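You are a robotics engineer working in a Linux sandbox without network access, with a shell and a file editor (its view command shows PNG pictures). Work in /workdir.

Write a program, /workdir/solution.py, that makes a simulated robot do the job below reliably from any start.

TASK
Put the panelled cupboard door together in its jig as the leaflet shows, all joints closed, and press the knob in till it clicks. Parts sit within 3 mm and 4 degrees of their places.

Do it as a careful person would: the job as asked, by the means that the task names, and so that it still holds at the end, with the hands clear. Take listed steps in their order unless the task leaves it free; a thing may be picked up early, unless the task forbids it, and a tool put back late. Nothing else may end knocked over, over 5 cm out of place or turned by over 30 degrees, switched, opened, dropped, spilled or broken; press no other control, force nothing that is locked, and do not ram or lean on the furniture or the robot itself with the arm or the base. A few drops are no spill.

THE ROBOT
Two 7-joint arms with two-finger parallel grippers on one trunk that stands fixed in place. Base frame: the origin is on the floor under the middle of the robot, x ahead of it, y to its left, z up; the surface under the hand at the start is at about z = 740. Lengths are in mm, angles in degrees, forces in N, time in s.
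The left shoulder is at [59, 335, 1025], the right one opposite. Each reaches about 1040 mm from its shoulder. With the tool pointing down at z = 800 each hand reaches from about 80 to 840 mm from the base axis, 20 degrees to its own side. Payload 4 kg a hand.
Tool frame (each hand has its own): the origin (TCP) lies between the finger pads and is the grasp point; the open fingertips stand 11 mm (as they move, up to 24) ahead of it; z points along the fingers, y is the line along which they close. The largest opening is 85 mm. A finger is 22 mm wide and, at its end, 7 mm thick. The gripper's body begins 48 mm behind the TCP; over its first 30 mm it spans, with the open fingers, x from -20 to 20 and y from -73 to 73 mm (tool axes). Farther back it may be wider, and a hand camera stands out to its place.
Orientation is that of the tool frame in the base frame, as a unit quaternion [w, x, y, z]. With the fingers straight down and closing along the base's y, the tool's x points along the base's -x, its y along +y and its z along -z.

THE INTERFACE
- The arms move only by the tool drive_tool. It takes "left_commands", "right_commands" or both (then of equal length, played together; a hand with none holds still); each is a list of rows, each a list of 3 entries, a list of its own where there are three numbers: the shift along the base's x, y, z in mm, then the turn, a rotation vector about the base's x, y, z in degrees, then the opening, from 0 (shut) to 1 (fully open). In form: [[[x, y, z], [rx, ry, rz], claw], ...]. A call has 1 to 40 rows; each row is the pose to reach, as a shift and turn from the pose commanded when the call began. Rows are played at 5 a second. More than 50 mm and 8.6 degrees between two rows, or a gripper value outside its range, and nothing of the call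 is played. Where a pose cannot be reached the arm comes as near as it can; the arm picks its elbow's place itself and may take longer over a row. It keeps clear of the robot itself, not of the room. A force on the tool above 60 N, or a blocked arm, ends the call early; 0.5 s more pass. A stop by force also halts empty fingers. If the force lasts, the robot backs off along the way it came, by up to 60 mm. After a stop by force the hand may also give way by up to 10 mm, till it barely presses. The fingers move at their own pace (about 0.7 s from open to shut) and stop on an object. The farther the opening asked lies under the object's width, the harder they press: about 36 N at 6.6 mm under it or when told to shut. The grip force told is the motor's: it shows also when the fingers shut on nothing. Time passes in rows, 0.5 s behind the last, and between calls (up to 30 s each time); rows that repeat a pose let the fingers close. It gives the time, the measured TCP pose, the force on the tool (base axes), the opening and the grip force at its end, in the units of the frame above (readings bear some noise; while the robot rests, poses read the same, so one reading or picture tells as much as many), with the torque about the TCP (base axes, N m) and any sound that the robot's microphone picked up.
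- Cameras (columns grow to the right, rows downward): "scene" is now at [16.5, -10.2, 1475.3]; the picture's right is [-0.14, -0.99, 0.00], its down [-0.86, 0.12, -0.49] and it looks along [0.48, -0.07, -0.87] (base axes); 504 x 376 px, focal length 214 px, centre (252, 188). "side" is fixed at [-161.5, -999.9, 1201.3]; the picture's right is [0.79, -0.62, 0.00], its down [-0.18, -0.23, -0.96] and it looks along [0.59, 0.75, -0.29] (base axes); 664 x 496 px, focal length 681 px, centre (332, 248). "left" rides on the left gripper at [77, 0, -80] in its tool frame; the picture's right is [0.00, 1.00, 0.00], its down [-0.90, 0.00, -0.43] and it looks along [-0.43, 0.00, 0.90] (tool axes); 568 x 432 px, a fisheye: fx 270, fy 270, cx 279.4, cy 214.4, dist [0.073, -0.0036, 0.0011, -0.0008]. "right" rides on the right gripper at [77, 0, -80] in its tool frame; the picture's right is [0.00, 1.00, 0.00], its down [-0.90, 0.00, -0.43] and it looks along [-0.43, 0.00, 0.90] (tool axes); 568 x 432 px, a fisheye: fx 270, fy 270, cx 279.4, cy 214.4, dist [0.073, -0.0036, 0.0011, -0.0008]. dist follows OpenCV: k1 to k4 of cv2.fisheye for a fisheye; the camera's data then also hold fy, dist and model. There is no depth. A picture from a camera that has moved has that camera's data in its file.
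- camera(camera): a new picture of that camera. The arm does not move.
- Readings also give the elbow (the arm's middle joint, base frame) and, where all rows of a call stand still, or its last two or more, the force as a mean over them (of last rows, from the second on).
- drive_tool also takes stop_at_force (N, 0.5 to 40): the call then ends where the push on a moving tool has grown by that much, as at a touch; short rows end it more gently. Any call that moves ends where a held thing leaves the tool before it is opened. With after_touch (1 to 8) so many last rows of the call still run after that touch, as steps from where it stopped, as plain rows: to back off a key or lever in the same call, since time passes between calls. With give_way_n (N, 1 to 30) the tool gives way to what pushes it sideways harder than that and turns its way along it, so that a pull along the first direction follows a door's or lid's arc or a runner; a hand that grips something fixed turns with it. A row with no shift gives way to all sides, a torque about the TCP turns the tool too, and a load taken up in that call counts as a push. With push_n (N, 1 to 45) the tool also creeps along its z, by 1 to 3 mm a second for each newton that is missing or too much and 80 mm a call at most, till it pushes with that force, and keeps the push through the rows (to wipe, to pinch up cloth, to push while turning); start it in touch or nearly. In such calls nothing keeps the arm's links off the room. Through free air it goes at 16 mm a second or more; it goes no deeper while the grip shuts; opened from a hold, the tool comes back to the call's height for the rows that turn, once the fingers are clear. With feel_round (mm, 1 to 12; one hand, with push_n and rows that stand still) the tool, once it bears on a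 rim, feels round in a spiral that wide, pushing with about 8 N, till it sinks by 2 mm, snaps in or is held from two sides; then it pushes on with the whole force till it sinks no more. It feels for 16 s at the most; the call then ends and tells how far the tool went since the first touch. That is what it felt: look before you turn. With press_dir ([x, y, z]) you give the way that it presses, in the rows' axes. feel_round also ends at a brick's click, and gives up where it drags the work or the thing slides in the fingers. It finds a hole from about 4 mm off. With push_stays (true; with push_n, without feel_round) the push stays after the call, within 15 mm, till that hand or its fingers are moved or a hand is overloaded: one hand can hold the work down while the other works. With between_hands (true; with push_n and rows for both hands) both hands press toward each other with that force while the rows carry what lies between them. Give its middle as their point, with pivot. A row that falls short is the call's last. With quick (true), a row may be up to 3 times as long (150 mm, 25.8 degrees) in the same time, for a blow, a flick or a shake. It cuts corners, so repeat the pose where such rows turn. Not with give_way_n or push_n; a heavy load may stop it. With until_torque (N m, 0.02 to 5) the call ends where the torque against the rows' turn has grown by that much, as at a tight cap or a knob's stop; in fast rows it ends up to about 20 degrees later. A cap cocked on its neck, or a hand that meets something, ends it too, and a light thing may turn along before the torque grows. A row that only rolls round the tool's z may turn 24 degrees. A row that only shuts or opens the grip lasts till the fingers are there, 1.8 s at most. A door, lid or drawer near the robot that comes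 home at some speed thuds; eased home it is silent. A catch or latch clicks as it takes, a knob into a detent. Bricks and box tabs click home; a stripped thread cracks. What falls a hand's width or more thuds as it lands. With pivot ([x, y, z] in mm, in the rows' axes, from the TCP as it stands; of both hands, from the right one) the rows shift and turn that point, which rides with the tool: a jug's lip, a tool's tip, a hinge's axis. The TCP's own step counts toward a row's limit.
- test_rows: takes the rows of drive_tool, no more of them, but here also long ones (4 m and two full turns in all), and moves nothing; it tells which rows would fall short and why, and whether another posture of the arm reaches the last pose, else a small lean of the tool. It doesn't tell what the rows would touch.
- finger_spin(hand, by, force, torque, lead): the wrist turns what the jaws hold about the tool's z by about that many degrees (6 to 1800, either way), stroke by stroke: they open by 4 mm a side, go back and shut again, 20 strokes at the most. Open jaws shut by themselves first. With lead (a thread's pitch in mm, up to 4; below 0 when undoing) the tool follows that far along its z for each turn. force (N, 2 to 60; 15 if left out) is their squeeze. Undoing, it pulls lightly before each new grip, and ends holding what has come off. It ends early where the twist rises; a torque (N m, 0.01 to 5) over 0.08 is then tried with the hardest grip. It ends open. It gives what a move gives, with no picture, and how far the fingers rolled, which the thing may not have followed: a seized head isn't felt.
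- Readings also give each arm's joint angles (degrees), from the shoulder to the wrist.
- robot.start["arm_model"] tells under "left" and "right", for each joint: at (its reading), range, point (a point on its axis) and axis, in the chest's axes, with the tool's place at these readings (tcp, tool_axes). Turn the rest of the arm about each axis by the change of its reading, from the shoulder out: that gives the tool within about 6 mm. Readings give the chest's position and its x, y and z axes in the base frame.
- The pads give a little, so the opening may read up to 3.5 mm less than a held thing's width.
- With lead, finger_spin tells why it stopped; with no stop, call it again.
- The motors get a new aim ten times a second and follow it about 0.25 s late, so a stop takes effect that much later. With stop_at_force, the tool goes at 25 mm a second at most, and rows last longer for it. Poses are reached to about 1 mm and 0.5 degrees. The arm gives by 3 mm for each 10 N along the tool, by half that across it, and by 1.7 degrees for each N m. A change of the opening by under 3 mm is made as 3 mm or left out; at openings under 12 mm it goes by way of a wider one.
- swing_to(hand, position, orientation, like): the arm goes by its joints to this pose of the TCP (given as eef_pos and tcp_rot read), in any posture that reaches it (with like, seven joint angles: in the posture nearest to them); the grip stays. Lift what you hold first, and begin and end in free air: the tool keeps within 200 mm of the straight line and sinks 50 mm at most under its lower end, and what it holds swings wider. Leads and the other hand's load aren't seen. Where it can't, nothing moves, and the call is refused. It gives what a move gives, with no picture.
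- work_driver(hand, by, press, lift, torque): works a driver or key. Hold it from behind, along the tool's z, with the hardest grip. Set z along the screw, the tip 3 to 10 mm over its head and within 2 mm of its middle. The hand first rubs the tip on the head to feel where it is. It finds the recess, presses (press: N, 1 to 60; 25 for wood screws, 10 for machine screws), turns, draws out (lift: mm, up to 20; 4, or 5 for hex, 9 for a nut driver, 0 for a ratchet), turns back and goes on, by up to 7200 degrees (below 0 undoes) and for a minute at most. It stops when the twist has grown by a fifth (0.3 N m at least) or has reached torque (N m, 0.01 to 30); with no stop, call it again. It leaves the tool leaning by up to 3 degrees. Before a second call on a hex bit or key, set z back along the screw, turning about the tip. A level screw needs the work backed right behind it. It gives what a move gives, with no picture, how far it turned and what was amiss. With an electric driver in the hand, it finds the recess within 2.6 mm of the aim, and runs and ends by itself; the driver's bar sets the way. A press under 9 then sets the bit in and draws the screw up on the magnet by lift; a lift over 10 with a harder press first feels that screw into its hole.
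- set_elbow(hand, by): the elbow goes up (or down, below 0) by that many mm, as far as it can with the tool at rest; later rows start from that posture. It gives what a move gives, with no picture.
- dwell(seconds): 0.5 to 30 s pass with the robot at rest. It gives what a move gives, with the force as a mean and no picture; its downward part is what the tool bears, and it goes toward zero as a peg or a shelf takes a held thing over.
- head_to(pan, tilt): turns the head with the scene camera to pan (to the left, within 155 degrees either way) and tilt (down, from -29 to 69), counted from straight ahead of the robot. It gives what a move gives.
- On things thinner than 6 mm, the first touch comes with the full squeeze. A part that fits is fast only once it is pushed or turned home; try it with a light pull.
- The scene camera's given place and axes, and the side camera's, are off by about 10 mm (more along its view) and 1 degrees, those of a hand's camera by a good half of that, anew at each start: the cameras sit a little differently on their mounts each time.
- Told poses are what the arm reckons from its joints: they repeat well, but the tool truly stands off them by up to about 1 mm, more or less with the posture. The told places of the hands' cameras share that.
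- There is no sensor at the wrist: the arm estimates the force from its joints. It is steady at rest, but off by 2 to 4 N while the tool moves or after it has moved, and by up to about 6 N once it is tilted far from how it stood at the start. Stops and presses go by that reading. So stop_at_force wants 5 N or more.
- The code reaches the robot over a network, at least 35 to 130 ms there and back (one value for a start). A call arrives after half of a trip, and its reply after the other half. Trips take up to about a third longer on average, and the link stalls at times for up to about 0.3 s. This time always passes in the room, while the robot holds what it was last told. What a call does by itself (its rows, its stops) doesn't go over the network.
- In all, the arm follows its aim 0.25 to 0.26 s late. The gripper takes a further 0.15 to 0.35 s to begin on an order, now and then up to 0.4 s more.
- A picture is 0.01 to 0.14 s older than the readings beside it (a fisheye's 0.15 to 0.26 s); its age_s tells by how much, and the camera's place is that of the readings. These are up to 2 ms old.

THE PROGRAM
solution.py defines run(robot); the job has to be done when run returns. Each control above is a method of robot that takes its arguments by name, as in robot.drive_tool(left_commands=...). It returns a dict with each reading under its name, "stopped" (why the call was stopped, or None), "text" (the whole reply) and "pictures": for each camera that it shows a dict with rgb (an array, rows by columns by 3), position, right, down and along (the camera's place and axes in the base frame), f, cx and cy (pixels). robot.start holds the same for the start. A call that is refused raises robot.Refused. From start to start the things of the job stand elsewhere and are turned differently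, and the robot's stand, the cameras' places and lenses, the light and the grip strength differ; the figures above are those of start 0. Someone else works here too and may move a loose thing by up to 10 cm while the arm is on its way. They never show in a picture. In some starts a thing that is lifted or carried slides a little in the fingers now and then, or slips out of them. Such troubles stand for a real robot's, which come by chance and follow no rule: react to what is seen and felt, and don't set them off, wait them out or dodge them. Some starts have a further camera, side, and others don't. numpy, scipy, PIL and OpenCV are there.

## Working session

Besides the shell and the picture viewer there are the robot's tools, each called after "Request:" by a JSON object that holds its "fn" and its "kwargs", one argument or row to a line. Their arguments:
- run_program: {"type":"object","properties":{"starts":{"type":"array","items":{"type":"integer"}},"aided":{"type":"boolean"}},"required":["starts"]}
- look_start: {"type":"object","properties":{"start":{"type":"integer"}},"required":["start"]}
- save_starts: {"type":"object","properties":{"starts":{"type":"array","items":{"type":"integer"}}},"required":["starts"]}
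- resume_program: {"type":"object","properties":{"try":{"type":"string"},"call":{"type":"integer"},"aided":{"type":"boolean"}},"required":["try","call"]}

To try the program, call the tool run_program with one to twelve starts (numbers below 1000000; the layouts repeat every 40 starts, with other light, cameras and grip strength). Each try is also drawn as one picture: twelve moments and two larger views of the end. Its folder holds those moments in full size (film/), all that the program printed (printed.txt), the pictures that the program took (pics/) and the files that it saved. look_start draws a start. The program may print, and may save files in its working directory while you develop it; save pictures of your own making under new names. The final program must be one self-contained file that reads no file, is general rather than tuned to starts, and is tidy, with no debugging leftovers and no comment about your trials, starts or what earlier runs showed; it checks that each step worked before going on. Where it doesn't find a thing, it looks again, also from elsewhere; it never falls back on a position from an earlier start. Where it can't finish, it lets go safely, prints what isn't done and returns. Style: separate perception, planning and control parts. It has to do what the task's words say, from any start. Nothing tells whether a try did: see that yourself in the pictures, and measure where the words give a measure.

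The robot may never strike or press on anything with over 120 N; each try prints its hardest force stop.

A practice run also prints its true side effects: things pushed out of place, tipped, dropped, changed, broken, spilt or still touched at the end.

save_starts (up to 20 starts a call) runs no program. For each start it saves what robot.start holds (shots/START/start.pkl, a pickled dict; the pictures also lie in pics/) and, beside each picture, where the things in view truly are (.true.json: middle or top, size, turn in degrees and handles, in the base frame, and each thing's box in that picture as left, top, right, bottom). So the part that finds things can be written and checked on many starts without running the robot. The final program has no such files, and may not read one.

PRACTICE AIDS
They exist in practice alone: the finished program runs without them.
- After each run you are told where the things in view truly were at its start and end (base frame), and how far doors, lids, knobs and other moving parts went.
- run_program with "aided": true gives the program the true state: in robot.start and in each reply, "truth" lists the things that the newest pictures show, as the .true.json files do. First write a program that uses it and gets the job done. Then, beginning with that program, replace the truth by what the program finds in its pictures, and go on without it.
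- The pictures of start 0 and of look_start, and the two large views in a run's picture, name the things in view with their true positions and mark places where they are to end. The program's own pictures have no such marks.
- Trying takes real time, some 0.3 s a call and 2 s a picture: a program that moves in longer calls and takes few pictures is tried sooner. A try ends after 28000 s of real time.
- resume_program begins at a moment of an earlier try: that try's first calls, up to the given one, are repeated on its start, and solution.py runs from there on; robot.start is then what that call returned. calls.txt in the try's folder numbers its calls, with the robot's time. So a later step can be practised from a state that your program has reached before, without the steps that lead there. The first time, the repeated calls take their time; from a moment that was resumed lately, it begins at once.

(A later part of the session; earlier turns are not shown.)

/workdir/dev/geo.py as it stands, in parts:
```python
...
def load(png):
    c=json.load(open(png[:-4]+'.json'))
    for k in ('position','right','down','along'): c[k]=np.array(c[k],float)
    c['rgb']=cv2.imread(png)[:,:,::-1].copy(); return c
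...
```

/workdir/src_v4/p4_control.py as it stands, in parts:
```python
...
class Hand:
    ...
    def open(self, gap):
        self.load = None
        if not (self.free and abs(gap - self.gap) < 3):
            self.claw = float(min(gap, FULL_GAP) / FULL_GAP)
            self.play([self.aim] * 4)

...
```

```bash
cd /workdir; ls runs/022_start65 runs/022_start65/film; python - <<'E'
import pickle,numpy as np
from scipy.spatial.transform import Rotation as R
np.set_printoptions(precision=2,suppress=True,linewidth=200)
start,tape=pickle.load(open('runs/022_start65/tape.pkl','rb'))
for n in (592,593,594,595,597,598,599,600):
    nm,k,r=tape[n-1]
    if 'right_tcp_rot' not in r: continue
    w,x,y,z=r['right_tcp_rot']; M=R.from_quat([x,y,z,w]).as_matrix()
    print(n,r['clock'],r['right_eef_pos'],M[:,2],M[:,1],r['right_elbow'],r['right_joint angles'],r['right_contact_force'],r['right_torque'])
print(tape[594][2]['text'])
print(tape[594][1])
print(start['arm_model']['right'])
E
```

```text
runs/022_start65:
calls.txt
film
film.png
log.txt
pics
printed.txt
snaps.pkl
solution.py
tape.pkl

runs/022_start65/film:
00_0s.png
01_47s.png
02_85s.png
03_150s.png
04_220s.png
05_341s.png
06_489s.png
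07_710s.png
08_836s.png
09_1031s.png
10_1209s.png
11_1437s.png
592 924.7 [772.1, -354.3, 899.1] [ 0.06 -0.41 -0.91] [ 1.   -0.    0.07] [447.9, -303.7, 1186.0] [4.6, 67.8, -20.0, 24.8, 42.8, 90.6, 76.0] [1.0, 0.0, 1.0] [-0.08, 0.22, 0.1]
593 928.0 [775.5, -353.8, 849.4] [ 0.06 -0.41 -0.91] [ 1.   -0.    0.07] [454.0, -307.0, 1170.0] [4.2, 70.1, -19.4, 28.8, 42.6, 85.2, 72.9] [2.0, -0.9, 1.3] [0.15, 0.21, -0.01]
594 930.2 [777.2, -353.8, 850.1] [ 0.07 -0.41 -0.91] [ 1.   -0.    0.07] [454.0, -307.0, 1170.0] [4.2, 70.1, -19.4, 28.6, 42.7, 85.1, 73.0] [4.9, -0.6, 0.6] [0.05, 0.2, 0.12]
595 931.7 [776.2, -354.0, 851.1] [ 0.06 -0.4  -0.91] [1.   0.   0.07] [453.9, -305.9, 1169.9] [4.3, 70.1, -18.7, 28.3, 41.7, 85.4, 73.7] [7.5, -1.5, -2.8] [-0.04, -0.26, 0.23]
597 933.9 [778.1, -354.1, 854.0] [ 0.03 -0.4  -0.92] [ 1.   -0.    0.03] [462.0, -296.9, 1146.0] [5.5, 73.6, -17.4, 19.0, 40.1, 91.1, 78.4] [7.0, -1.7, -2.9] [0.12, -0.76, 0.1]
598 935.3 [778.6, -353.7, 853.7] [ 0.04 -0.4  -0.91] [ 1.   -0.    0.04] [461.0, -297.0, 1147.9] [5.5, 73.3, -17.1, 19.8, 40.1, 90.5, 77.9] [1.6, -0.3, 0.1] [-0.07, -0.16, 0.11]
599 937.1 [778.6, -353.6, 853.7] [ 0.04 -0.4  -0.91] [ 1.   -0.    0.04] [461.0, -297.0, 1147.9] [5.5, 73.3, -17.1, 19.8, 40.0, 90.5, 77.9] [0.0, -0.5, 0.6] [-0.03, -0.05, 0.11]
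600 938.3 [777.1, -331.5, 904.4] [ 0.04 -0.4  -0.91] [ 1.   -0.    0.04] [464.1, -268.1, 1125.0] [9.5, 76.5, -16.6, 2.5, 40.7, 102.3, 84.3] [1.9, -0.9, -0.1] [0.13, 0.2, -0.01]
clock: 931.7
left_eef_pos: [699.6, 60.7, 921.4]
left_tcp_rot: [-0.078, -0.4, 0.692, -0.595]
left_contact_force: [-1.4, 3.9, 3.0]
left_torque: [-0.09, 0.11, -0.05]
left_finger_gap: 85.0
left_finger_force: 0.1
left_joint angles: [-14.6, 58.3, -23.9, 89.1, 93.4, -48.3, 17.1]
left_elbow: [404.0, 426.2, 1248.0]
right_eef_pos: [776.2, -354.0, 851.1]
right_tcp_rot: [0.169, 0.696, 0.687, -0.122]
right_contact_force: [7.5, -1.5, -2.8]
right_torque: [-0.04, -0.26, 0.23]
right_finger_gap: 14.0
right_finger_force: 41.9
right_joint angles: [4.3, 70.1, -18.7, 28.3, 41.7, 85.4, 73.7]
right_elbow: [453.9, -305.9, 1169.9]
right joints allow a turn about the tool's z of: [260.0, -100.0]
chest position: [0.0, -0.0, 1024.8]
chest axes: [[1.0, 0.0, -0.0001], [0.0, 1.0, 0.0], [0.0001, 0.0, 1.0]]
head pan, tilt: [-6.0, 48.4]
stops so far: 1
stopped in row 2 (right hand): the arm was blocked; the commanded pose is now the measured one
{'right_commands': [[[-1.7238066724480632, 0.00489716584826283, 24.9404985229354], [6.770368639727984e-16, -1.6878026451924596e-16, 5.555871959189285e-17], 0.0], [[-3.4476133448961264, 0.00979433169652566, 49.880997045870686], [6.770368639727984e-16, -1.6878026451924596e-16, 5.555871959189285e-17], 0.0]]}
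{'at': [-31.62, 39.48, -62.36, 80.41, 34.82, 80.61, 149.3], 'range': [[-175.0, 175.0], [-126.0, 126.0], [-175.0, 175.0], [2.0, 145.0], [-175.0, 175.0], [-117.0, 117.0], [-175.0, 175.0]], 'point': [[60.0, -330.0, -128.4], [57.2, -334.6, 0.0], [167.8, -410.1, 162.4], [279.5, -475.5, 328.3], [454.3, -365.8, 298.1], [544.1, -312.4, 280.9], [544.1, -312.2, 113.5]], 'axis': [[0.0, 0.0, 1.0], [0.5243, 0.8515, 0.0], [-0.5414, 0.3334, -0.7718], [-0.339, 0.7535, 0.5633], [-0.8488, -0.5032, 0.1622], [-0.5099, 0.8602, -0.0002], [-0.0008, -0.0003, 1.0]], 'slides': [False, False, False, False, False, False, False], 'tcp': [544.2, -312.1, -28.6], 'tool_axes': [[-1.0, 0.0007, -0.0008], [0.0007, 1.0, 0.0003], [0.0008, 0.0003, -1.0]]}
```

```bash
cd /workdir; python - <<'E'
import pickle,numpy as np
np.set_printoptions(precision=2,suppress=True,linewidth=200)
for run,rng in (('022_start65',range(480,700)),('022_start66',range(250,382))):
    start,tape=pickle.load(open(f'runs/{run}/tape.pkl','rb'))
    last=None
    for n in rng:
        nm,k,r=tape[n-1]
        if isinstance(r,dict) and 'truth' in r:
            t=[str({a:b for a,b in x.items() if a in('name','middle','turn','size','top')}) for x in r['truth'] if 'panel' in x.get('name','') or 'rack' in x.get('name','')]
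            new=[x for x in t if last is None or x not in last]
            if new: print(run,n,new)
            last=(last or [])+t
E
grep -n "def racked_panels" -A14 src/p*.py; grep -n "RACK" src/p*.py
```

```text
022_start65 480 ["{'name': 'raised ash panel', 'size': [106.0, 121.0, 14.0]}", "{'name': 'raised ash panel', 'size': [106.0, 121.0, 14.0]}"]
022_start66 250 ["{'name': 'raised ash panel', 'size': [106.0, 121.0, 14.0]}", "{'name': 'raised ash panel', 'size': [106.0, 121.0, 14.0]}"]
src/p2_perception.py:471:def racked_panels(rack):
src/p2_perception.py-472-    return [Body("panel", rack.T @ frame(-Y, -X, (x, 0, RACK_FLOOR + PANEL_HEIGHT / 2))) for x in span(RACK_PITCH / 2)]
src/p2_perception.py-473-
src/p2_perception.py-474-
src/p2_perception.py-475-def find_racked(views, panel, things):
src/p2_perception.py-476-    """The panel that stands in this one's slot of the rack, also some way along it; None if there is none."""
src/p2_perception.py-477-    guesses = [(panel.at(panel.T @ shift(along * X)), abs(along) / 400) for along in (0, -14, 14, -28, 28)]
src/p2_perception.py-478-    for guess, _ in guesses:
src/p2_perception.py-479-        locate(views, guess, things, RACKED)
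src/p2_perception.py-480-    worth, best = max(((presence(views, guess, things) - handicap, guess) for guess, handicap in guesses), key=lambda pair: pair[0])
src/p2_perception.py-481-    return best if worth > PRESENT["panel"] else None
src/p2_perception.py-482-
src/p2_perception.py-483-
src/p2_perception.py-484-def bar_guesses(kind, T):
src/p2_perception.py-485-    """A bar whose outline is at T lies flat, or stands on its edge."""
src/p1_geometry.py:224:RACK_FLOOR, RACK_TOP, RACK_PITCH = 8.0, 21.8, 70.0
src/p1_geometry.py:275:    slot = RACK_PITCH / 2
src/p1_geometry.py:277:    heights = [(0, RACK_FLOOR)] + [(RACK_FLOOR, RACK_TOP)] * 3
src/p2_perception.py:399:RACKED = (1, 3, 0.1, 0.1, 1.2, 0.6)
src/p2_perception.py:428:    return RACKED if part.kind == "panel" and abs(part.T[2, 2]) < 0.5 else FLAT
src/p2_perception.py:462:    level = Slice(views, BENCH + RACK_TOP - 4)
src/p2_perception.py:472:    return [Body("panel", rack.T @ frame(-Y, -X, (x, 0, RACK_FLOOR + PANEL_HEIGHT / 2))) for x in span(RACK_PITCH / 2)]
src/p2_perception.py:479:        locate(views, guess, things, RACKED)
src/p3_planning.py:840:        heights = [height for height in BENCH + np.array([3, PLATE + 2, RACK_TOP + 3, JIG_TOP + 3]) if height < top - 8]
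src/p5_job.py:198:        before, racked = part.T, looseness(part) is RACKED
```

```bash
cd /workdir; cat /tmp/v.py; python /tmp/v.py 022_start65 586 612
```

```text
import pickle,sys,numpy as np,cv2
run=sys.argv[1]; start,tape=pickle.load(open(f'/workdir/runs/{run}/tape.pkl','rb'))
a,b=int(sys.argv[2]),int(sys.argv[3]); step=int(sys.argv[4]) if len(sys.argv)>4 else 1
ims=[]
for n in range(a,b+1):
    nm,k,r=tape[n-1]
    if nm=='camera':
        im=np.asarray(r['pictures'][k['camera']]['rgb'])[::-1,::-1].copy(); cv2.putText(im,f"{n} {k['camera']}",(5,20),0,0.7,(255,0,0),2); ims.append(im)
ims=ims[::step][:6]
while len(ims)%3: ims.append(ims[0]*0)
cv2.imwrite('/tmp/o.png',np.concatenate([np.concatenate(ims[i:i+3],1) for i in range(0,len(ims),3)])[:,:,::-1])
```

View /tmp/o.png

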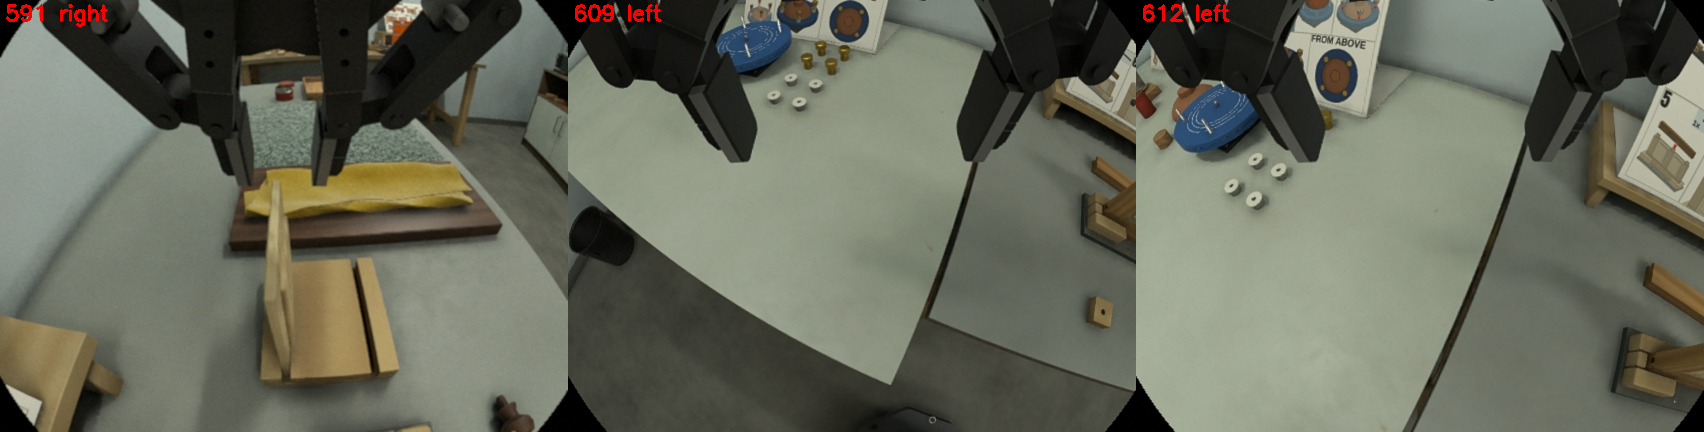

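```bash
cd /workdir; python - <<'E'
import pickle,numpy as np
start,tape=pickle.load(open(f'runs/022_start65/tape.pkl','rb'))
for n in (591,):
    for x in tape[n-1][2]['truth']: print(x)
E
sed -n 215,355p src/p1_geometry.py
```

```text
{'name': 'plain oak stile', 'centre': [718.0, -90.0, 770.0], 'size': [300.0, 36.0, 20.0], 'yaw': -90.0, 'tilt': 90, 'foot_top_z': [752.0, 788.0]}
{'name': 'drilled oak stile', 'centre': [836.0, -98.0, 750.0], 'size': [300.0, 36.0, 20.0], 'yaw': -98.0, 'tilt': 0, 'foot_top_z': [740.0, 760.0]}
{'name': 'oak end rail', 'centre': [717.0, -222.0, 843.0], 'size': [36.0, 146.0, 20.0], 'yaw': 90.0, 'tilt': 90, 'foot_top_z': [770.0, 916.0]}
{'name': 'oak end rail', 'centre': [719.0, 42.0, 843.0], 'size': [36.0, 146.0, 20.0], 'yaw': -89.0, 'tilt': 90, 'foot_top_z': [770.0, 916.0]}
{'name': 'oak double grooved rail', 'centre': [718.0, -90.0, 843.0], 'size': [36.0, 146.0, 20.0], 'yaw': 89.0, 'tilt': 90, 'foot_top_z': [770.0, 916.0]}
{'name': 'raised ash panel', 'centre': [719.0, -24.0, 842.0], 'size': [106.0, 121.0, 14.0], 'yaw': -90.0, 'tilt': 90, 'foot_top_z': [782.0, 903.0]}
{'name': 'raised ash panel', 'centre': [783.0, -365.0, 808.0], 'size': [106.0, 121.0, 14.0], 'yaw': -90.0, 'tilt': 90, 'foot_top_z': [748.0, 869.0]}
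{'name': 'turned walnut knob', 'centre': [602.0, -247.0, 751.0], 'size': [29.0, 29.0, 42.0], 'yaw': -119.0, 'tilt': 76, 'foot_top_z': [730.0, 773.0]}
{'name': 'yellow duster', 'centre': [673.0, -547.0, 765.0], 'corners': [[533.0, -494.0, 772.0], [514.0, -598.0, 761.0], [812.0, -601.0, 763.0], [835.0, -500.0, 764.0]], 'top_z': 780.0, 'own_corners': [[550.0, -604.0, 761.0], [502.0, -538.0, 761.0], [798.0, -487.0, 774.0], [845.0, -559.0, 761.0]], 'lies_open': 0.37}
{'name': 'polished walnut board', 'centre': [673.0, -547.0, 750.0], 'size': [170.0, 360.0, 20.0], 'yaw': -90.0, 'tilt': 0, 'foot_top_z': [740.0, 760.0]}
{'name': 'leaflet', 'centre': [1034.0, -40.0, 953.0], 'size': [420.0, 193.0, 265.0], 'yaw': -90.0, 'tilt': 0, 'foot_top_z': [820.0, 1085.0]}
WIDTH, THICKNESS = 36.0, 20.0
STILE_LENGTH, RAIL_LENGTH, RAIL_PITCH = 300.0, 110.0, 132.0
GROOVE_WIDTH, GROOVE_DEPTH = 7.6, 6.0
TENON_LENGTH, TENON_WIDTH, TENON_THICKNESS = 18.0, 23.7, 6.4
PANEL_WIDTH, PANEL_HEIGHT, PANEL_EDGE = 106.0, 121.0, 6.0
FIELD_WIDTH, FIELD_HEIGHT, FIELD_THICKNESS = 72.0, 89.0, 14.0
HOLE_PLACE, HOLE_RADIUS = np.array([66.0, -3.0, THICKNESS / 2]), 3.7
HEAD_RADIUS, HEAD_BACK, COLLAR, PIN_TIP = 14.4, -10.5, 19.7, 31.5
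PLATE, JIG_TOP = 11.4, 37.2
RACK_FLOOR, RACK_TOP, RACK_PITCH = 8.0, 21.8, 70.0
EASED = 0.15  # the bars' arrises are eased, so that their outlines look this much smaller


def grooved_bar(length, grooves):
    xs, edge, face = span(length / 2 - EASED), WIDTH / 2 - EASED, THICKNESS / 2 - EASED
    core = (-edge + GROOVE_DEPTH * (grooves > 1), edge - GROOVE_DEPTH * (grooves > 0))
    return [block(xs, span(edge), (GROOVE_WIDTH / 2, face)),
            block(xs, span(edge), (-face, -GROOVE_WIDTH / 2)),
            block(xs, core, span(GROOVE_WIDTH / 2))]


def stile_shape(grooves, drilled=False):
    half = np.array([STILE_LENGTH, WIDTH, THICKNESS]) / 2
    return Shape(grooved_bar(STILE_LENGTH, grooves), [(-half, half)], 5.0,
                 [ring(HOLE_PLACE, HOLE_RADIUS, Z)] * drilled)


def rail_shape(grooves):
    half = np.array([RAIL_LENGTH, WIDTH, THICKNESS]) / 2
    tenons = np.array([half[0] + TENON_LENGTH - EASED, TENON_WIDTH / 2, TENON_THICKNESS / 2])
    ends = [block(xs, span(tenons[1]), span(tenons[2]), 0.8)
            for xs in ((half[0] - 1.5, tenons[0]), (-tenons[0], 1.5 - half[0]))]
    return Shape(grooved_bar(RAIL_LENGTH, grooves) + ends, [(-half, half), (-tenons, tenons)], 3.0)


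def panel_shape():
    """A panel's edges are rounded: only its outline is sharp, and that looks a little small."""
    tongue, field = np.array([[PANEL_WIDTH, PANEL_HEIGHT, PANEL_EDGE], [FIELD_WIDTH, FIELD_HEIGHT, FIELD_THICKNESS]]) / 2
    shape = Shape([block(*map(span, tongue - (1.2, 1.1, 0))), block(*map(span, field - (1.5, 1.5, 0)), 2.6)],
                  [(-tongue, tongue), (-field, field)])
    shape.creases[:] = False
    return shape


def knob_shape():
    return Shape([turned([(HEAD_BACK, 5.5), (-7.9, 12), (0, HEAD_RADIUS), (3.9, 13.1), (8.9, 7)]),
                  turned([(7.9, 7), (13.8, 7)]), turned([(13.8, 7), (17.9, 9.3), (COLLAR, 9.3)]),
                  turned([(COLLAR - 1, 3.7), (PIN_TIP - 1.5, 3.7), (PIN_TIP, 2.4)])], spacing=2.0)


def jig_shape():
    """The jig has its origin on the bench, under the middle of the door, and y along the door."""
    solids, zs = [block(span(44.8), span(171.8), (0, PLATE - 1.2), 0.0, "steel")], (PLATE - 1.4, JIG_TOP)
    for end in (-1, 1):
        solids.append(block(span(10.4), span(8.6, 159.5 * end), zs, 3.3))
        solids += [block(span(11.65, 22.25 * side), span(39.05, 129.15 * end), zs, 3.3) for side in (-1, 1)]
    return Shape(solids)


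def rack_shape():
    slot = RACK_PITCH / 2
    parts = [span(55), span(slot - 3.55), (slot + 3.55, 55), (-55, -slot - 3.55)]
    heights = [(0, RACK_FLOOR)] + [(RACK_FLOOR, RACK_TOP)] * 3
    return Shape([block(xs, span(60), zs) for xs, zs in zip(parts, heights)])


def shelf_shape():
    """The shelf behind the jig, from the foot of its front edge, with room for the leaflet that leans on it."""
    solids = [block((0, 210), span(250), (62, 78))] + [block((10.4, 190), span(8.6, y), (0, 62)) for y in (-230, 230)]
    leaflet = [((x, -212, low), (210, 212, high)) for x, low, high in ((22, 78, 160), (73, 160, 250), (129, 250, 350))]
    return Shape(solids, [(s.vertices.min(0), s.vertices.max(0)) for s in solids] + leaflet, 10.0)


def obstacle(kind, T, xs, ys, zs):
    return Body(kind, T, Shape([block(xs, ys, zs)], has_edges=False))


def make_shapes():
    return {"stile": stile_shape(0), "plain stile": stile_shape(1), "drilled stile": stile_shape(1, True),
            "rail": rail_shape(0), "end rail": rail_shape(1), "middle rail": rail_shape(2),
            "panel": panel_shape(), "knob": knob_shape(), "jig": jig_shape(), "rack": rack_shape(),
            "shelf": shelf_shape()}


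SHAPES = make_shapes()
BENCH = 740.0
BRINK = 277.0  # how far the bench's front edge lies before the middle of the jig


class Scene:
    """What stands where: the jig, things and unseen spaces to keep clear of, loose parts, and the door so far."""

    def __init__(self):
        self.jig = self.rack = None
        self.furniture, self.clutter, self.unseen, self.loose, self.door = [], [], [], [], {}
        self.bench = obstacle("bench", shift(Z * BENCH), (0, 1400), span(1400), (-200, 0))

    def standing(self):
        return [body for body in (self.jig, self.rack) if body] + self.furniture + list(self.door.values())

    def things(self, without=None):
        return self.standing() + [body for body in self.loose if body is not without]

    def obstacles(self, without=None):
        return [self.bench] + self.clutter + self.unseen + self.things(without)


FULL_GAP = 85.0
CAMERA = frame(Y, (-0.43, 0, 0.90), (77, 0, -80))
DOWN = frame(-X, -Z)


def fingertip(gap):
    """How far the fingertips stand ahead of the TCP: the linkage moves them out as it shuts."""
    return np.sqrt(57.5 ** 2 - (gap / 2 - 5.5) ** 2) - 33.0


def finger_boxes(gap):
    tip, inner, boxes = fingertip(gap), gap / 2, []
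    for half_x, (y0, y1), (z0, z1) in (
            (11, (inner, inner + 7.5), (tip - 7, tip)),
            (11, (inner, inner + 11), (tip - 20, tip - 7)),
            (11, (inner, inner + 14), (tip - 39, tip - 20)),
            (17, (inner, inner + 33), (tip - 60, tip - 39)),
            (20, (min(inner, 14), 58 + gap * 0.18), (-108, tip - 60))):
        boxes += [((-half_x, y0, z0), (half_x, y1, z1)), ((-half_x, -y1, z0), (half_x, -y0, z1))]
    return boxes


PALM_BOXES = [((-32, -38, -100), (32, 38, -70)), ((-38, -38, -200), (38, 38, -100)),
              ((-60, -22, -130), (-30, 22, -80)), ((30, -46, -195), (84, 46, -125))]
LENS_BOX = ((38, -24, -130), (108, 24, -74))


@lru_cache(maxsize=None)
def hand_shape(gap, own_view=False):
    """The gripper in its tool frame; a hand's own camera does not see its housing."""
    boxes = finger_boxes(gap) + PALM_BOXES[:3]
    if not own_view:
        boxes += [PALM_BOXES[3], LENS_BOX, ((-44, -44, -350), (44, 44, -200))]
    return Shape([block(*zip(low, high)) for low, high in boxes], has_edges=False)
```

```bash
cd /workdir; grep -n "^def \|^class \|^[A-Z_]* =" src/p3_planning.py | head -90
```

```text
10:SHOULDER = np.array([60.0, 335.0, 1025.0])
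12:REACH = 731.0
13:JOINT_LIMITS = np.array([168, 120, 168, 141, 168, 113, 168])
14:BENT_WRIST = 14.0  # a swing cannot end with the wrist straighter than this
18:def shoulder(side):
22:def wrists(poses):
26:def signed_angle(a, b, axis):
30:def postures(side, poses):
48:def excess(value, start, scale):
52:def strains(side, poses):
64:def strain(side, poses):
69:def wrist_flips(a, b):
73:def best_postures(side, poses, now, laden=False, later=None):
90:class Chain:
113:class Boxes:
124:def clearance(poses, carried, fixed, cap=25.0):
145:def hand_boxes(gap):
149:def part_boxes(part, T=np.eye(4)):
153:def sweep(T, way, step=12.0):
161:FREE_AIR = 32.0
162:LEVERS = np.array([11.0, 12.0, 8.0, 9.0, 5.0, 6.0, 2.5])  # about how far a degree of each joint moves a load
163:TRUNK = [obstacle("robot", np.eye(4), (-200, 140), span(130), (0, 1560)),
167:def home(side):
171:def within_reach(side, T):
178:def way_out(side, T, carried, fixed):
192:class Airway:
288:def shortened(way, joined):
296:def halfway(a, b):
303:def sphere_points(count):
309:SIGHT_LINES = sphere_points(400)
310:AIM = inv(CAMERA @ turn(X, 9))
313:def bearing(azimuth, elevation):
319:def survey_poses(side):
326:def calibration_poses(side, jig):
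335:def viewpoints(side, now, points, toward, away, bodies, fixed, cone=40):
365:class Grip:
375:HALF_TURNS = [np.eye(4), turn(X, 180), turn(Y, 180), turn(Z, 180)]
376:KNOB_ROLLS = [turn(X, angle) for angle in range(0, 360, 20)]
377:SYMMETRIES = {"plain stile": HALF_TURNS[::2], "drilled stile": HALF_TURNS[:1], "end rail": HALF_TURNS[::2],
381:def pinch(tip, approach, closing, tilt, width):
387:def bar_grips(places, tilts, liked_tilt):
401:def panel_grips():
414:def knob_grips():
427:def grips_of(kind):
444:class Slot:
451:def door_slots():
467:SLOTS = door_slots()
468:STAGES = [["bottom stile"], ["right rail", "middle rail", "left rail"], ["right panel", "left panel"],
470:HOVER = 5.0
473:def door_play(scene):
483:def seat(slot, jig, door):
506:class Pick:
521:def stances(part):
532:def hand_room(poses, gaps, fixed):
540:def setbacks_at(part, side, tool):
545:def picks(part, fixed, rough=True):
569:def release_gap(grip):
573:def placing_cost(side, grip, goal, way, travel, fixed):
587:def placings(side, grips, slot, goal, fixed):
599:class Plan:
612:def direct_plans(part, slot, goal, options, fixed):
622:MEETINGS = np.array([shift(place) @ turn(Z, yaw) @ turn(X, roll)
628:def hands_apart(first, second):
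637:def handover_plans(part, slot, goal, options, fixed, most=4):
664:def plans_for(part, slot, goal, fixed, passing=False):
673:def best_pairs(costs):
684:def engaged(part, slot, jig):
694:def press_points(slot, jig):
701:def pokes(point, jig, rise, fixed):
714:def braces(stile, side, presser, fixed):
727:CLAMP_WIDTH = THICKNESS + COLLAR - HEAD_BACK
730:def clamps(stile, fixed):
744:def free_spots(part, jig, fixed):
764:def empty_rack_slots(part, scene):
772:def resting_ways(part):
779:def layings(part, pick, spot):
785:def best_laying(part, options, spot, fixed):
800:def shifts_for(part, options, scene, onward, bound=np.inf):
816:SHOVE = 34.0
819:def shoving_ways(part, scene):
834:def shoves(part, scene):
```

```bash
cd /workdir; sed -n 360,853p src/p3_planning.py
```

```text
    return found[:5]


# ---- Grips -------------------------------------------------------------------

class Grip:
    """A place of the tool in a part's frame, the width it shuts on, and how little it is liked.

    A rough grip does not hold the part truly enough for a joint; it serves to lay it elsewhere.
    """

    def __init__(self, T, width, cost, rough=False):
        self.T, self.width, self.cost, self.rough = T, width, cost, rough


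HALF_TURNS = [np.eye(4), turn(X, 180), turn(Y, 180), turn(Z, 180)]
KNOB_ROLLS = [turn(X, angle) for angle in range(0, 360, 20)]
SYMMETRIES = {"plain stile": HALF_TURNS[::2], "drilled stile": HALF_TURNS[:1], "end rail": HALF_TURNS[::2],
              "middle rail": HALF_TURNS, "panel": HALF_TURNS, "knob": KNOB_ROLLS}


def pinch(tip, approach, closing, tilt, width):
    """The tool with its fingertips at a point, tilted from the approach about the line they close along."""
    along = turn(closing, tilt)[:3, :3] @ approach
    return frame(np.cross(closing, along), along, np.asarray(tip) - fingertip(width) * along)


def bar_grips(places, tilts, liked_tilt):
    """Grips across a bar's thickness from an edge, and across its width from a face, also leaning sideways."""
    for (place, cost), tilt in itertools.product(places, tilts):
        corner, slope = 11 * abs(np.sin(np.radians(tilt))), np.tan(np.radians(tilt))
        cost += 0.5 * ((abs(tilt) - liked_tilt) / 45) ** 2 + excess(abs(tilt), 45, 15)
        depth = WIDTH / 2 - 4 - corner
        yield Grip(pinch((place - slope * depth, -depth, 0), -Y, -Z, tilt, THICKNESS), THICKNESS, cost)
        depth = THICKNESS / 2 - 2.5 - corner
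        for lean in (0, -8, 8, -15, 15):
            width, tip = WIDTH + abs(lean) / 7, (place - slope * depth, 0, 0.45 * abs(lean) - depth)
            T = about(tip, turn(X, lean)) @ pinch(tip, -Z, Y, tilt, width)
            yield Grip(T, width, cost + abs(lean) / 5, lean != 0)


def panel_grips():
    """Grips on the faces from the upper edge or a side, and across the raised field from one face."""
    for place, tilt in itertools.product((0, -12, 12, -22, 22), range(-48, 49, 12)):
        T = pinch((place, PANEL_HEIGHT / 2 - 42, 0), -Y, Z, tilt, FIELD_THICKNESS)
        yield Grip(T, FIELD_THICKNESS, 0.5 * (tilt / 45) ** 2 + abs(place) / 60)
    for place, tilt in itertools.product((0, 28), (0, -24, 24)):
        T = pinch((PANEL_WIDTH / 2 - 40, place, 0), -X, Z, tilt, FIELD_THICKNESS)
        yield Grip(T, FIELD_THICKNESS, 1 + 0.5 * (tilt / 45) ** 2)
    for place, tilt in itertools.product((0, 20), (0, -20, 20)):
        tip = (0, place, PANEL_EDGE / 2 + 11 * abs(np.sin(np.radians(tilt))))
        yield Grip(pinch(tip, -Z, X, tilt, FIELD_WIDTH), FIELD_WIDTH, 4 + place / 20 + abs(tilt) / 5)


def knob_grips():
    """Grips across the head, and from end to end."""
    for angle, (depth, aside, cost) in itertools.product(range(0, 181, 15), ((8, 0, 0), (4.5, 0, 1.5), (4.5, -6, 2), (4.5, 6, 2))):
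        T = pinch(depth * turn(Y, angle)[:3, 0], X, Y, angle, 2 * HEAD_RADIUS) @ shift(aside * X)
        yield Grip(T, 2 * HEAD_RADIUS, cost + 0.5 * ((angle - 40) / 60) ** 2, depth < 8 or angle > 50)
    length = PIN_TIP - HEAD_BACK
    for droop, tilt in itertools.product((0, 12), (0, -20, 20)):
        tip = (0, 0, 11 * abs(np.sin(np.radians(tilt))) - 7.5)
        T = shift(X * (HEAD_BACK + length / 2)) @ turn(Y, -droop) @ pinch(tip, -Z, X, tilt, length)
        yield Grip(T, length, 3 + abs(tilt) / 20, True)


@lru_cache(maxsize=None)
def grips_of(kind):
    if kind == "knob":
        basic, copies = knob_grips(), KNOB_ROLLS[:1]
    elif kind == "panel":
        basic, copies = panel_grips(), HALF_TURNS
    elif kind.endswith("stile"):
        places = [(0, 0.0), (-30, 0.4), (30, 0.4), (-72, 1.0), (72, 1.0)]
        basic, copies = bar_grips(places, (0, -20, 20, -40, 40), 0), HALF_TURNS[:2]
    else:
        places = [(12, 0.0), (-12, 0.0), (32, 0.4), (-32, 0.4), (44, 1.2), (-44, 1.2)]
        basic, copies = bar_grips(places, (0, -15, 15, -30, 30, -45, 45, -55, 55), 45), HALF_TURNS[:2]
    return [Grip(copy @ grip.T @ flip, grip.width, grip.cost, grip.rough) for grip in basic
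            for copy in copies for flip in (HALF_TURNS[0], HALF_TURNS[3])]


# ---- The door ----------------------------------------------------------------

class Slot:
    """A place in the door: the part's pose in the jig, its way in, and what guides it there."""

    def __init__(self, name, kind, T, way, travel, mates):
        self.name, self.kind, self.T, self.way, self.travel, self.mates = name, kind, T, way, travel, mates


def door_slots():
    shoulders = PLATE + WIDTH
    top = frame(Y, -X, Z * (shoulders + RAIL_LENGTH + WIDTH / 2))
    rails = ("right rail", "middle rail", "left rail")
    slots = [Slot("bottom stile", "plain stile", frame(-Y, -X, Z * (PLATE + WIDTH / 2)), -Z, JIG_TOP - PLATE, ())]
    for name, place in zip(rails, (-1, 0, 1)):
        T = frame(-Z if place > 0 else Z, -X, (0, place * RAIL_PITCH, shoulders + RAIL_LENGTH / 2))
        slots.append(Slot(name, "end rail" if place else "middle rail", T, -Z, TENON_LENGTH, ("bottom stile",)))
    for name, place, mates in (("right panel", -1, rails[:2]), ("left panel", 1, rails[1:])):
        T = frame(-Y, -X, (0, place * RAIL_PITCH / 2, shoulders - GROOVE_DEPTH + PANEL_HEIGHT / 2))
        slots.append(Slot(name, "panel", T, -Z, GROOVE_DEPTH + RAIL_LENGTH + TENON_LENGTH, mates))
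    slots.append(Slot("top stile", "drilled stile", top, -Z, TENON_LENGTH, rails))
    slots.append(Slot("knob", "knob", shift(apply(top, HOLE_PLACE) - COLLAR * X), X, PIN_TIP - COLLAR, ("top stile",)))
    return {slot.name: slot for slot in slots}


SLOTS = door_slots()
STAGES = [["bottom stile"], ["right rail", "middle rail", "left rail"], ["right panel", "left panel"],
          ["top stile"], ["knob"]]
HOVER = 5.0


def door_play(scene):
    """The jig and the door's parts, set to their true places, with the play that each has there."""
    frees = [Free(scene.jig, (0.001,) * 6)]
    for name, body in scene.door.items():
        body.T = scene.jig.T @ SLOTS[name].T
        foot = shift(np.r_[body.position[:2], BENCH + PLATE])
        frees.append(Free(body, (0.5, 0.5, 0.2, 0.1, 0.4, 0.15 if body.kind.endswith("stile") else 0.7), foot))
    return frees


def seat(slot, jig, door):
    """Where a part belongs, given where the parts that take it truly stand."""
    if slot.kind == "knob":
        return door["top stile"].T @ inv(SLOTS["top stile"].T) @ slot.T
    T = jig.T @ slot.T
    if not slot.mates:
        return T
    if len(slot.mates) == 1:
        strayed = door[slot.mates[0]].T @ inv(jig.T @ SLOTS[slot.mates[0]].T)
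        mortise = T[:3, 3] - Z * RAIL_LENGTH / 2
        return shift((apply(strayed, mortise) - mortise) * (1, 1, 0)) @ T
    mouth = np.array([RAIL_LENGTH / 2 + 8, 0, 0])
    truly = np.array([apply(door[name].T, mouth * np.sign(door[name].T[2, 0])) for name in slot.mates])
    line = truly[-1] - truly[0]
    yaw = signed_angle(jig.T[:3, 1], unit(line * (1, 1, 0)), Z)
    return pose(turn(Z, yaw)[:3, :3] @ T[:3, :3], np.r_[truly.mean(0)[:2], T[2, 3]])


# ---- Taking, passing and placing ---------------------------------------------

LIFT, PANEL_LIFT, RETREAT = 34.0, 50.0, 55.0


class Pick:
    """A way to take a part: the hand, its grip and opening, and how the part stands when gripped."""

    def __init__(self, side, grip, stance, opening, cost):
        self.side, self.grip, self.stance, self.opening, self.cost = side, grip, stance, opening, cost

    def tool(self, part):
        return part.T @ self.stance @ self.grip.T

    def lift(self, part):
        """Straight up; a standing panel is drawn out along its own height."""
        up = (part.T @ self.stance)[:3, 1]
        return PANEL_LIFT * up * np.sign(up[2]) if part.kind == "panel" and abs(up[2]) > 0.9 else LIFT * Z


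def stances(part):
    """Other poses, with their costs, that come to the same or that the part takes up freely."""
    if part.kind == "knob":
        level = turn(X, signed_angle(part.T[:3, 2], Z - part.T[2, 0] * part.T[:3, 0], part.T[:3, 0]))
        return [(level @ roll, 0.0) for roll in KNOB_ROLLS]
    if part.kind == "panel" and abs(part.T[2, 1]) > 0.9:
        foot = -Y * np.sign(part.T[2, 1]) * PANEL_HEIGHT / 2
        return [(about(foot, turn(X, lean)), 0.3 * abs(lean)) for lean in (0, -2, 2, -4, 4)]
    return [(np.eye(4), 0.0)]


def hand_room(poses, gaps, fixed):
    """The clearance of the hand at each of the poses, with its own opening at each."""
    room = np.zeros(len(poses))
    for gap in set(gaps):
        room[gaps == gap] = clearance(poses[gaps == gap], hand_boxes(gap), fixed, 6.0)
    return room


def setbacks_at(part, side, tool):
    """How often this hand has failed to take the part in much this way."""
    return sum(side == failed and np.less(distance(tool, T), (30, 22)).all() for failed, T in part.setbacks)


def picks(part, fixed, rough=True):
    """All ways to take a part from where it is, the best first."""
    grips = [grip for grip in grips_of(part.kind) if rough or not grip.rough]
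    options = [Pick(None, grip, stance, 0, cost + grip.cost) for stance, cost in stances(part) for grip in grips]
    options = [option for option in options if option.tool(part)[2, 2] < -0.25]
    if not options:
        return []
    tools, widths = np.array([o.tool(part) for o in options]), np.array([o.grip.width for o in options])
    lifts = [np.array([shift(1.5 * Z + share * o.lift(part)) for o in options]) @ tools for share in (0, 0.5, 1)]
    efforts = {side: np.maximum(strain(side, tools), strain(side, lifts[-1])) for side in (LEFT, RIGHT)}
    left = np.flatnonzero(np.isfinite(np.minimum(*efforts.values())))
    left = left[hand_room(tools[left], widths[left], fixed) > 1.2]
    found = []
    for spare, extra in ((16, 0.0), (9, 0.8), (6, 2.5)):
        room = np.min([hand_room(poses[left], widths[left] + spare, fixed) for poses in lifts], axis=0)
        for k, gap in zip(left[room > 1.5], room[room > 1.5]):
            option, cost = options[k], options[k].cost + extra + excess(-gap, -4, 4)
            found += [Pick(side, option.grip, option.stance, min(widths[k] + spare, FULL_GAP),
                           cost + effort[k] + 3 * setbacks_at(part, side, tools[k]))
                      for side, effort in efforts.items() if np.isfinite(effort[k])]
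        left = left[room <= 1.5]
    return sorted(found, key=lambda pick: pick.cost)


def release_gap(grip):
    return grip.width + (10 if grip.width < FIELD_WIDTH else 6)


def placing_cost(side, grip, goal, way, travel, fixed):
    """How awkward it is to bring a gripped part to a goal along a way, and to let go there."""
    tool = goal @ grip.T
    if tool[2, 2] > 0.05:
        return np.inf
    coming, leaving = sweep(tool, -way * (travel + HOVER + 6), 25), sweep(tool, -tool[:3, 2] * RETREAT, 28)
    cost = strain(side, np.concatenate([coming, leaving])).max()
    if not np.isfinite(cost):
        return np.inf
    room = min(clearance(coming, hand_boxes(grip.width), fixed).min(),
               clearance(leaving, hand_boxes(release_gap(grip)), fixed).min())
    return cost + excess(-room, -4, 4) + 0.5 * (tool[2, 0] > 0.3) if room > 1.2 else np.inf


def placings(side, grips, slot, goal, fixed):
    """For each grip that allows it, the least cost of seating the part and the symmetry to use."""
    found = {}
    for grip in grips:
        options = [(placing_cost(side, grip, goal @ symmetry, slot.way, slot.travel, fixed), k)
                   for k, symmetry in enumerate(SYMMETRIES[slot.kind])]
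        cost, k = min(options)
        if np.isfinite(cost):
            found[grip] = cost, SYMMETRIES[slot.kind][k]
    return found


class Plan:
    """How a part gets into its slot; with a meeting pose it changes hands there."""

    def __init__(self, part, slot, pick, grip, symmetry, cost, meeting=None):
        self.part, self.slot, self.pick, self.grip = part, slot, pick, grip
        self.symmetry, self.cost, self.meeting = symmetry, cost, meeting

    def delivery(self, jig):
        """The tool pose to which the first hand brings the part."""
        before_slot = shift(-self.slot.way * self.slot.travel) @ jig.T @ self.slot.T @ self.symmetry
        return (before_slot if self.meeting is None else self.meeting) @ self.pick.grip.T


def direct_plans(part, slot, goal, options, fixed):
    plans = []
    for side in (LEFT, RIGHT):
        mine = [pick for pick in options if pick.side == side]
        ends = placings(side, {pick.grip for pick in mine}, slot, goal, fixed)
        plans += [Plan(part, slot, pick, pick.grip, ends[pick.grip][1], pick.cost + ends[pick.grip][0])
                  for pick in mine if pick.grip in ends]
    return sorted(plans, key=lambda plan: plan.cost)


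MEETINGS = np.array([shift(place) @ turn(Z, yaw) @ turn(X, roll)
                     for place in ((-150, 0, 170), (-150, 0, 230), (-200, 0, 260), (-170, 110, 240), (-170, -110, 240))
                     for yaw in range(0, 360, 30) for roll in range(0, 360, 15)])


@lru_cache(maxsize=None)
def hands_apart(first, second):
    """Whether one hand can come to its grip, and the other leave its own, with both on the part."""
    for mover, stayer in ((first, second), (second, first)):
        still = Boxes([Body("hand", stayer.T, hand_shape(round(stayer.width)))])
        if clearance(sweep(mover.T, -mover.T[:3, 2] * RETREAT, 28), hand_boxes(mover.width + 22), still).min() < 8:
            return False
    return True


def handover_plans(part, slot, goal, options, fixed, most=4):
    """Plans in which the other hand takes the part over in the air before the jig."""
    meetings = shift((goal[0, 3], 0, BENCH)) @ MEETINGS
    grips = [grip for grip in grips_of(part.kind) if not grip.rough and grip.width <= WIDTH]
    ends = {side: placings(side, grips, slot, goal, fixed) for side in (LEFT, RIGHT)}
    pairs = [(pick.cost + 2 * grip.cost + cost, pick, grip, symmetry)
             for pick in options[:120] for grip, (cost, symmetry) in ends[-pick.side].items()]
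    plans = []
    for cost, pick, grip, symmetry in sorted(pairs, key=lambda pair: pair[0]):
        if len(plans) >= 3 * most:
            break
        if not hands_apart(pick.grip, grip):
            continue
        giver, taker = meetings @ pick.grip.T, meetings @ grip.T
        spread = pick.side * (wrists(giver) - wrists(taker))[:, 1]
        swing = Rotation.from_matrix(giver[:, :3, :3] @ pick.tool(part)[:3, :3].T).magnitude()
        costs = (strain(pick.side, giver) + strain(-pick.side, taker) + excess(-spread, -380, 120) + 0.3 * swing
                 + excess(giver[:, 2, 2], -0.55, 0.3) + excess(taker[:, 2, 2], -0.55, 0.3) + (meetings[:, 2, 3] - BENCH - 170) / 200)
        for k in np.argsort(costs)[:12]:
            if np.isfinite(costs[k]) and min(
                    clearance([giver[k], taker[k]], hand_boxes(FULL_GAP), fixed).min(),
                    clearance(meetings[k], part_boxes(part), fixed)[0]) > 22:
                plans.append(Plan(part, slot, pick, grip, symmetry, cost + costs[k] + 1, meetings[k]))
                break
    return sorted(plans, key=lambda plan: plan.cost)[:most]


def plans_for(part, slot, goal, fixed, passing=False):
    """Ways to get a part into its slot, the best first; a stile may change hands, with passing any bar or panel."""
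    options = picks(part, fixed, rough=False)
    plans = direct_plans(part, slot, goal, options, fixed)
    if options and part.kind != "knob" and (passing or not plans and part.kind.endswith("stile")):
        plans += handover_plans(part, slot, goal, options, fixed)
    return sorted(plans, key=lambda plan: plan.cost)


def best_pairs(costs):
    """Of all (part, slot) pairs, those that leave like parts their easier slots; the easiest first."""
    def in_all(pair):
        part, slot = pair
        return costs[pair] + sum(cost for (p, s), cost in costs.items()
                                 if s.kind == slot.kind and p is not part and s is not slot)

    return sorted((pair for pair in costs if in_all(pair) <= min(in_all(p) for p in costs if p[1].kind == pair[1].kind)),
                  key=costs.get)


def engaged(part, slot, jig):
    """Whether a part stands in its slot, home or not."""
    for symmetry in SYMMETRIES[slot.kind]:
        move, spin = step_between(jig.T @ slot.T @ symmetry, part.T)
        short = -move @ slot.way
        if -4 < short < slot.travel - 2 and np.linalg.norm(move + short * slot.way) < 4 and np.linalg.norm(spin) < 12:
            return True
    return False


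def press_points(slot, jig):
    """Places on top of a seated part at which it is pressed home."""
    skin = apply(jig.T @ slot.T, SHAPES[slot.kind].skin)
    top = np.r_[skin.mean(0)[:2], skin[:, 2].max()]
    return [top + place * jig.T[:3, 1] for place in ((-70, 70, -70) if slot.kind.endswith("stile") else (0,))]


def pokes(point, jig, rise, fixed):
    """Ways (cost, side, tool pose) to put the shut fingertips on a point from this high above, the best first."""
    found = []
    for side, tilt, flip in itertools.product((LEFT, RIGHT), range(-45, 46, 15), (HALF_TURNS[0], HALF_TURNS[3])):
        tool = pinch(point, -Z, jig.T[:3, 0], tilt, 0) @ flip
        tool = tool @ shift(11 * X * np.sign(tool[2, 0]) * bool(tilt))
        coming = sweep(tool, Z * rise, 25)
        cost = strain(side, coming).max() + (tilt / 30) ** 2
        if np.isfinite(cost) and clearance(coming, hand_boxes(0), fixed).min() > 2:
            found.append((cost, side, tool))
    return sorted(found, key=lambda way: way[0])


def braces(stile, side, presser, fixed):
    """Ways (cost, side, tool pose) to hold the top stile while the other hand, at this pose, presses the knob."""
    other, opened = Boxes([Body("hand", presser, hand_shape(40))]), hand_boxes(THICKNESS + 16)
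    found = []
    for place, tilt, flip in itertools.product(range(-135, 136, 15), range(-60, 61, 15), (HALF_TURNS[0], HALF_TURNS[3])):
        tool = stile.T @ pinch((place, 6, 0), Y, Z, tilt, THICKNESS) @ flip
        coming = sweep(tool, -tool[:3, 2] * RETREAT, 28)
        cost = strain(side, coming).max() + abs(place - HOLE_PLACE[0]) / 40 + (tilt / 50) ** 2
        if np.isfinite(cost) and clearance(coming, opened, other).min() > 10 and clearance(coming, opened, fixed).min() > 3:
            found.append((cost, side, tool))
    return sorted(found, key=lambda way: way[0])


CLAMP_WIDTH = THICKNESS + COLLAR - HEAD_BACK


def clamps(stile, fixed):
    """Ways (cost, side, tool pose) to span the knob's head and the back of its stile with the jaws, the best first."""
    middle, found = HOLE_PLACE + Z * (CLAMP_WIDTH / 2 - THICKNESS + 0.5), []
    for side, tilt, flip in itertools.product((LEFT, RIGHT), range(-60, 61, 15), (HALF_TURNS[0], HALF_TURNS[3])):
        tool = stile.T @ pinch(middle, Y, Z, tilt, CLAMP_WIDTH) @ shift(9 * Z) @ flip
        coming = sweep(tool, -tool[:3, 2] * RETREAT, 28)
        cost = strain(side, coming).max() + (tilt / 50) ** 2
        if np.isfinite(cost) and clearance(coming, hand_boxes(CLAMP_WIDTH + 18), fixed).min() > 3:
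            found.append((cost, side, tool))
    return sorted(found, key=lambda way: way[0])


# ---- Laying a part down where it is handier ----------------------------------

def free_spots(part, jig, fixed):
    """Roomy places on the bench about the jig where the part could lie: a few for each way it may point."""
    rest = KNOB_LYING if part.kind == "knob" else shift(Z * (BENCH + part.shape.boxes[:, 1, 2].max()))
    origin = jig.position * (1, 1, 0)
    places = origin + np.array(list(itertools.product(range(-240, 60, 25), range(-330, 400, 25), [0])))
    spots = []
    for yaw in range(0, 360, 30):
        poses = np.array([shift(place) for place in places]) @ turn(Z, yaw) @ rest
        nearest = places[:, 0] + apply(turn(Z, yaw), part.shape.skin)[:, 0].min()
        room = clearance(shift(Z * 0.5) @ poses, part_boxes(part), fixed, cap=70)
        worth = room / 35 - (np.linalg.norm(places[:, :2] - (480, 0), axis=1) / 230) ** 2
        worth[(room < 14) | (nearest < origin[0] - BRINK + (60 if part.kind == "knob" else 15))] = -np.inf
        for _ in range(3):
            k = worth.argmax()
            if np.isfinite(worth[k]):
                spots.append((worth[k], poses[k]))
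                worth[np.linalg.norm(places - places[k], axis=1) < 110] = -np.inf
    return sorted(spots, key=lambda spot: -spot[0])


def empty_rack_slots(part, scene):
    if part.kind != "panel" or not scene.rack:
        return []
    others = [body for body in scene.loose if body is not part]
    return [(2.0, panel.T) for panel in racked_panels(scene.rack)
            if all(np.linalg.norm(body.position - panel.position) > 45 for body in others)]


def resting_ways(part):
    """The moves of a lying part after which it rests at the same spot: rolled, turned over, or a bar on its edge."""
    if part.kind in ("knob", "panel"):
        return SYMMETRIES[part.kind]
    return HALF_TURNS[:2] + [shift(Z * (WIDTH - THICKNESS) / 2) @ turn(X, angle) for angle in (-90, 90)]


def layings(part, pick, spot):
    """The poses at a spot in which the part can be laid with this pick's grip, the hand pointing down."""
    poses = [spot @ way for way in resting_ways(part)]
    return [T for T, tool in zip(poses, poses @ pick.grip.T) if tool[2, 2] < -0.5 and abs(tool[2, 1]) < 0.3]


def best_laying(part, options, spot, fixed):
    """The pick, and the part's pose at the spot, with which it is laid there most easily."""
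    best, tried = (np.inf, None, None), 0
    for pick in options:
        if pick.cost >= best[0] or tried >= 30:
            break
        poses = layings(part, pick, spot)
        tried += bool(poses)
        for T in poses:
            cost = pick.cost + placing_cost(pick.side, pick.grip, shift(Z) @ T, -Z, 20, fixed)
            if cost < best[0]:
                best = (cost, pick, T)
    return best


def shifts_for(part, options, scene, onward, bound=np.inf):
    """Ways (cost, pick, new pose) to lay a part where the rest, as onward(pose) tells it, costs less than the bound."""
    others = [body for body in scene.obstacles(part) if body is not scene.bench]
    fixed, found = Boxes(scene.obstacles(part)), []
    for worth, spot in empty_rack_slots(part, scene) + free_spots(part, scene.jig, Boxes(others)):
        cost, pick, goal = best_laying(part, options, spot, fixed)
        rest = onward(goal) if pick else np.inf
        if rest < bound:
            found.append((cost - worth + 2 * rest, pick, goal))
            if len(found) >= 8 and min(option[0] for option in found) < options[0].cost + 1:
                break
    return sorted(found, key=lambda option: option[0])


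# ---- Pushing a part that cannot be gripped -----------------------------------

SHOVE = 34.0


def shoving_ways(part, scene):
    """The level directions (cost, direction) in which a part is free to slide to a handier place, the best first."""
    others = Boxes(body for body in scene.obstacles(part) if body is not scene.bench)
    fixed, found = Boxes(scene.obstacles(part)), []
    for heading in range(0, 360, 20):
        way = turn(Z, heading)[:3, 0]
        path = sweep(shift(Z) @ part.T, SHOVE * way, 8)
        room = clearance(path, part_boxes(part), others, 40)
        nearest = apply(path[-1], part.shape.skin)[:, 0].min() - scene.jig.position[0]
        if room.min() > min(room[0], 3) - 1.5 and nearest > 50 - BRINK:
            cost = min([pick.cost for pick in picks(part.at(path[-1]), fixed)[:1]] + [8.0])
            found.append((cost + (room[0] - room[-1]) / 12, way))
    return sorted(found, key=lambda option: option[0])


def shoves(part, scene):
    """Ways (cost, side, tool pose, direction) to set the shut fingertips behind a part and push it, the best first."""
    fixed, own, fingers = Boxes(scene.obstacles(part)), part_boxes(part, part.T), hand_boxes(0)
    top, found = apply(part.T, part.shape.skin)[:, 2].max(), []
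    leans = [np.eye(4)] + [turn(axis, angle) for axis in (X, Y) for angle in (-20, 20, -40, 40)]
    for worth, way in shoving_ways(part, scene)[:8]:
        heights = [height for height in BENCH + np.array([3, PLATE + 2, RACK_TOP + 3, JIG_TOP + 3]) if height < top - 8]
        for height, roll, lean in itertools.product(heights, range(0, 360, 90), leans):
            tool = frame(way, -Z) @ lean @ turn(Z, roll)
            corners = apply(tool, [(x, y, fingertip(0)) for x in span(11) for y in span(7.5)])
            tool = shift(np.r_[part.position[:2], height] - np.r_[corners.mean(0)[:2], corners[:, 2].min()]) @ tool
            behind = sweep(tool, -way * (part.shape.radius + 40), 2.5)
            tool = behind[np.argmax(clearance(behind, fingers, own, 5) > 3)]
            path = np.concatenate([sweep(tool, Z * RETREAT, 14), sweep(tool, way * (SHOVE + 3), 14)])
            room = min(clearance(path, fingers, fixed, 6).min(), clearance(path[:5], fingers, own, 6).min())
            if room > 1.5:
                cost = worth + (height - BENCH) / 15 + (1 - lean[2, 2]) * 4 + excess(-room, -5, 4)
                found += [(cost + strain(side, path).max() + 3 * setbacks_at(part, side, tool), side, tool, way)
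                          for side in (LEFT, RIGHT)]
    return sorted((option for option in found if np.isfinite(option[0])), key=lambda option: option[0])
```

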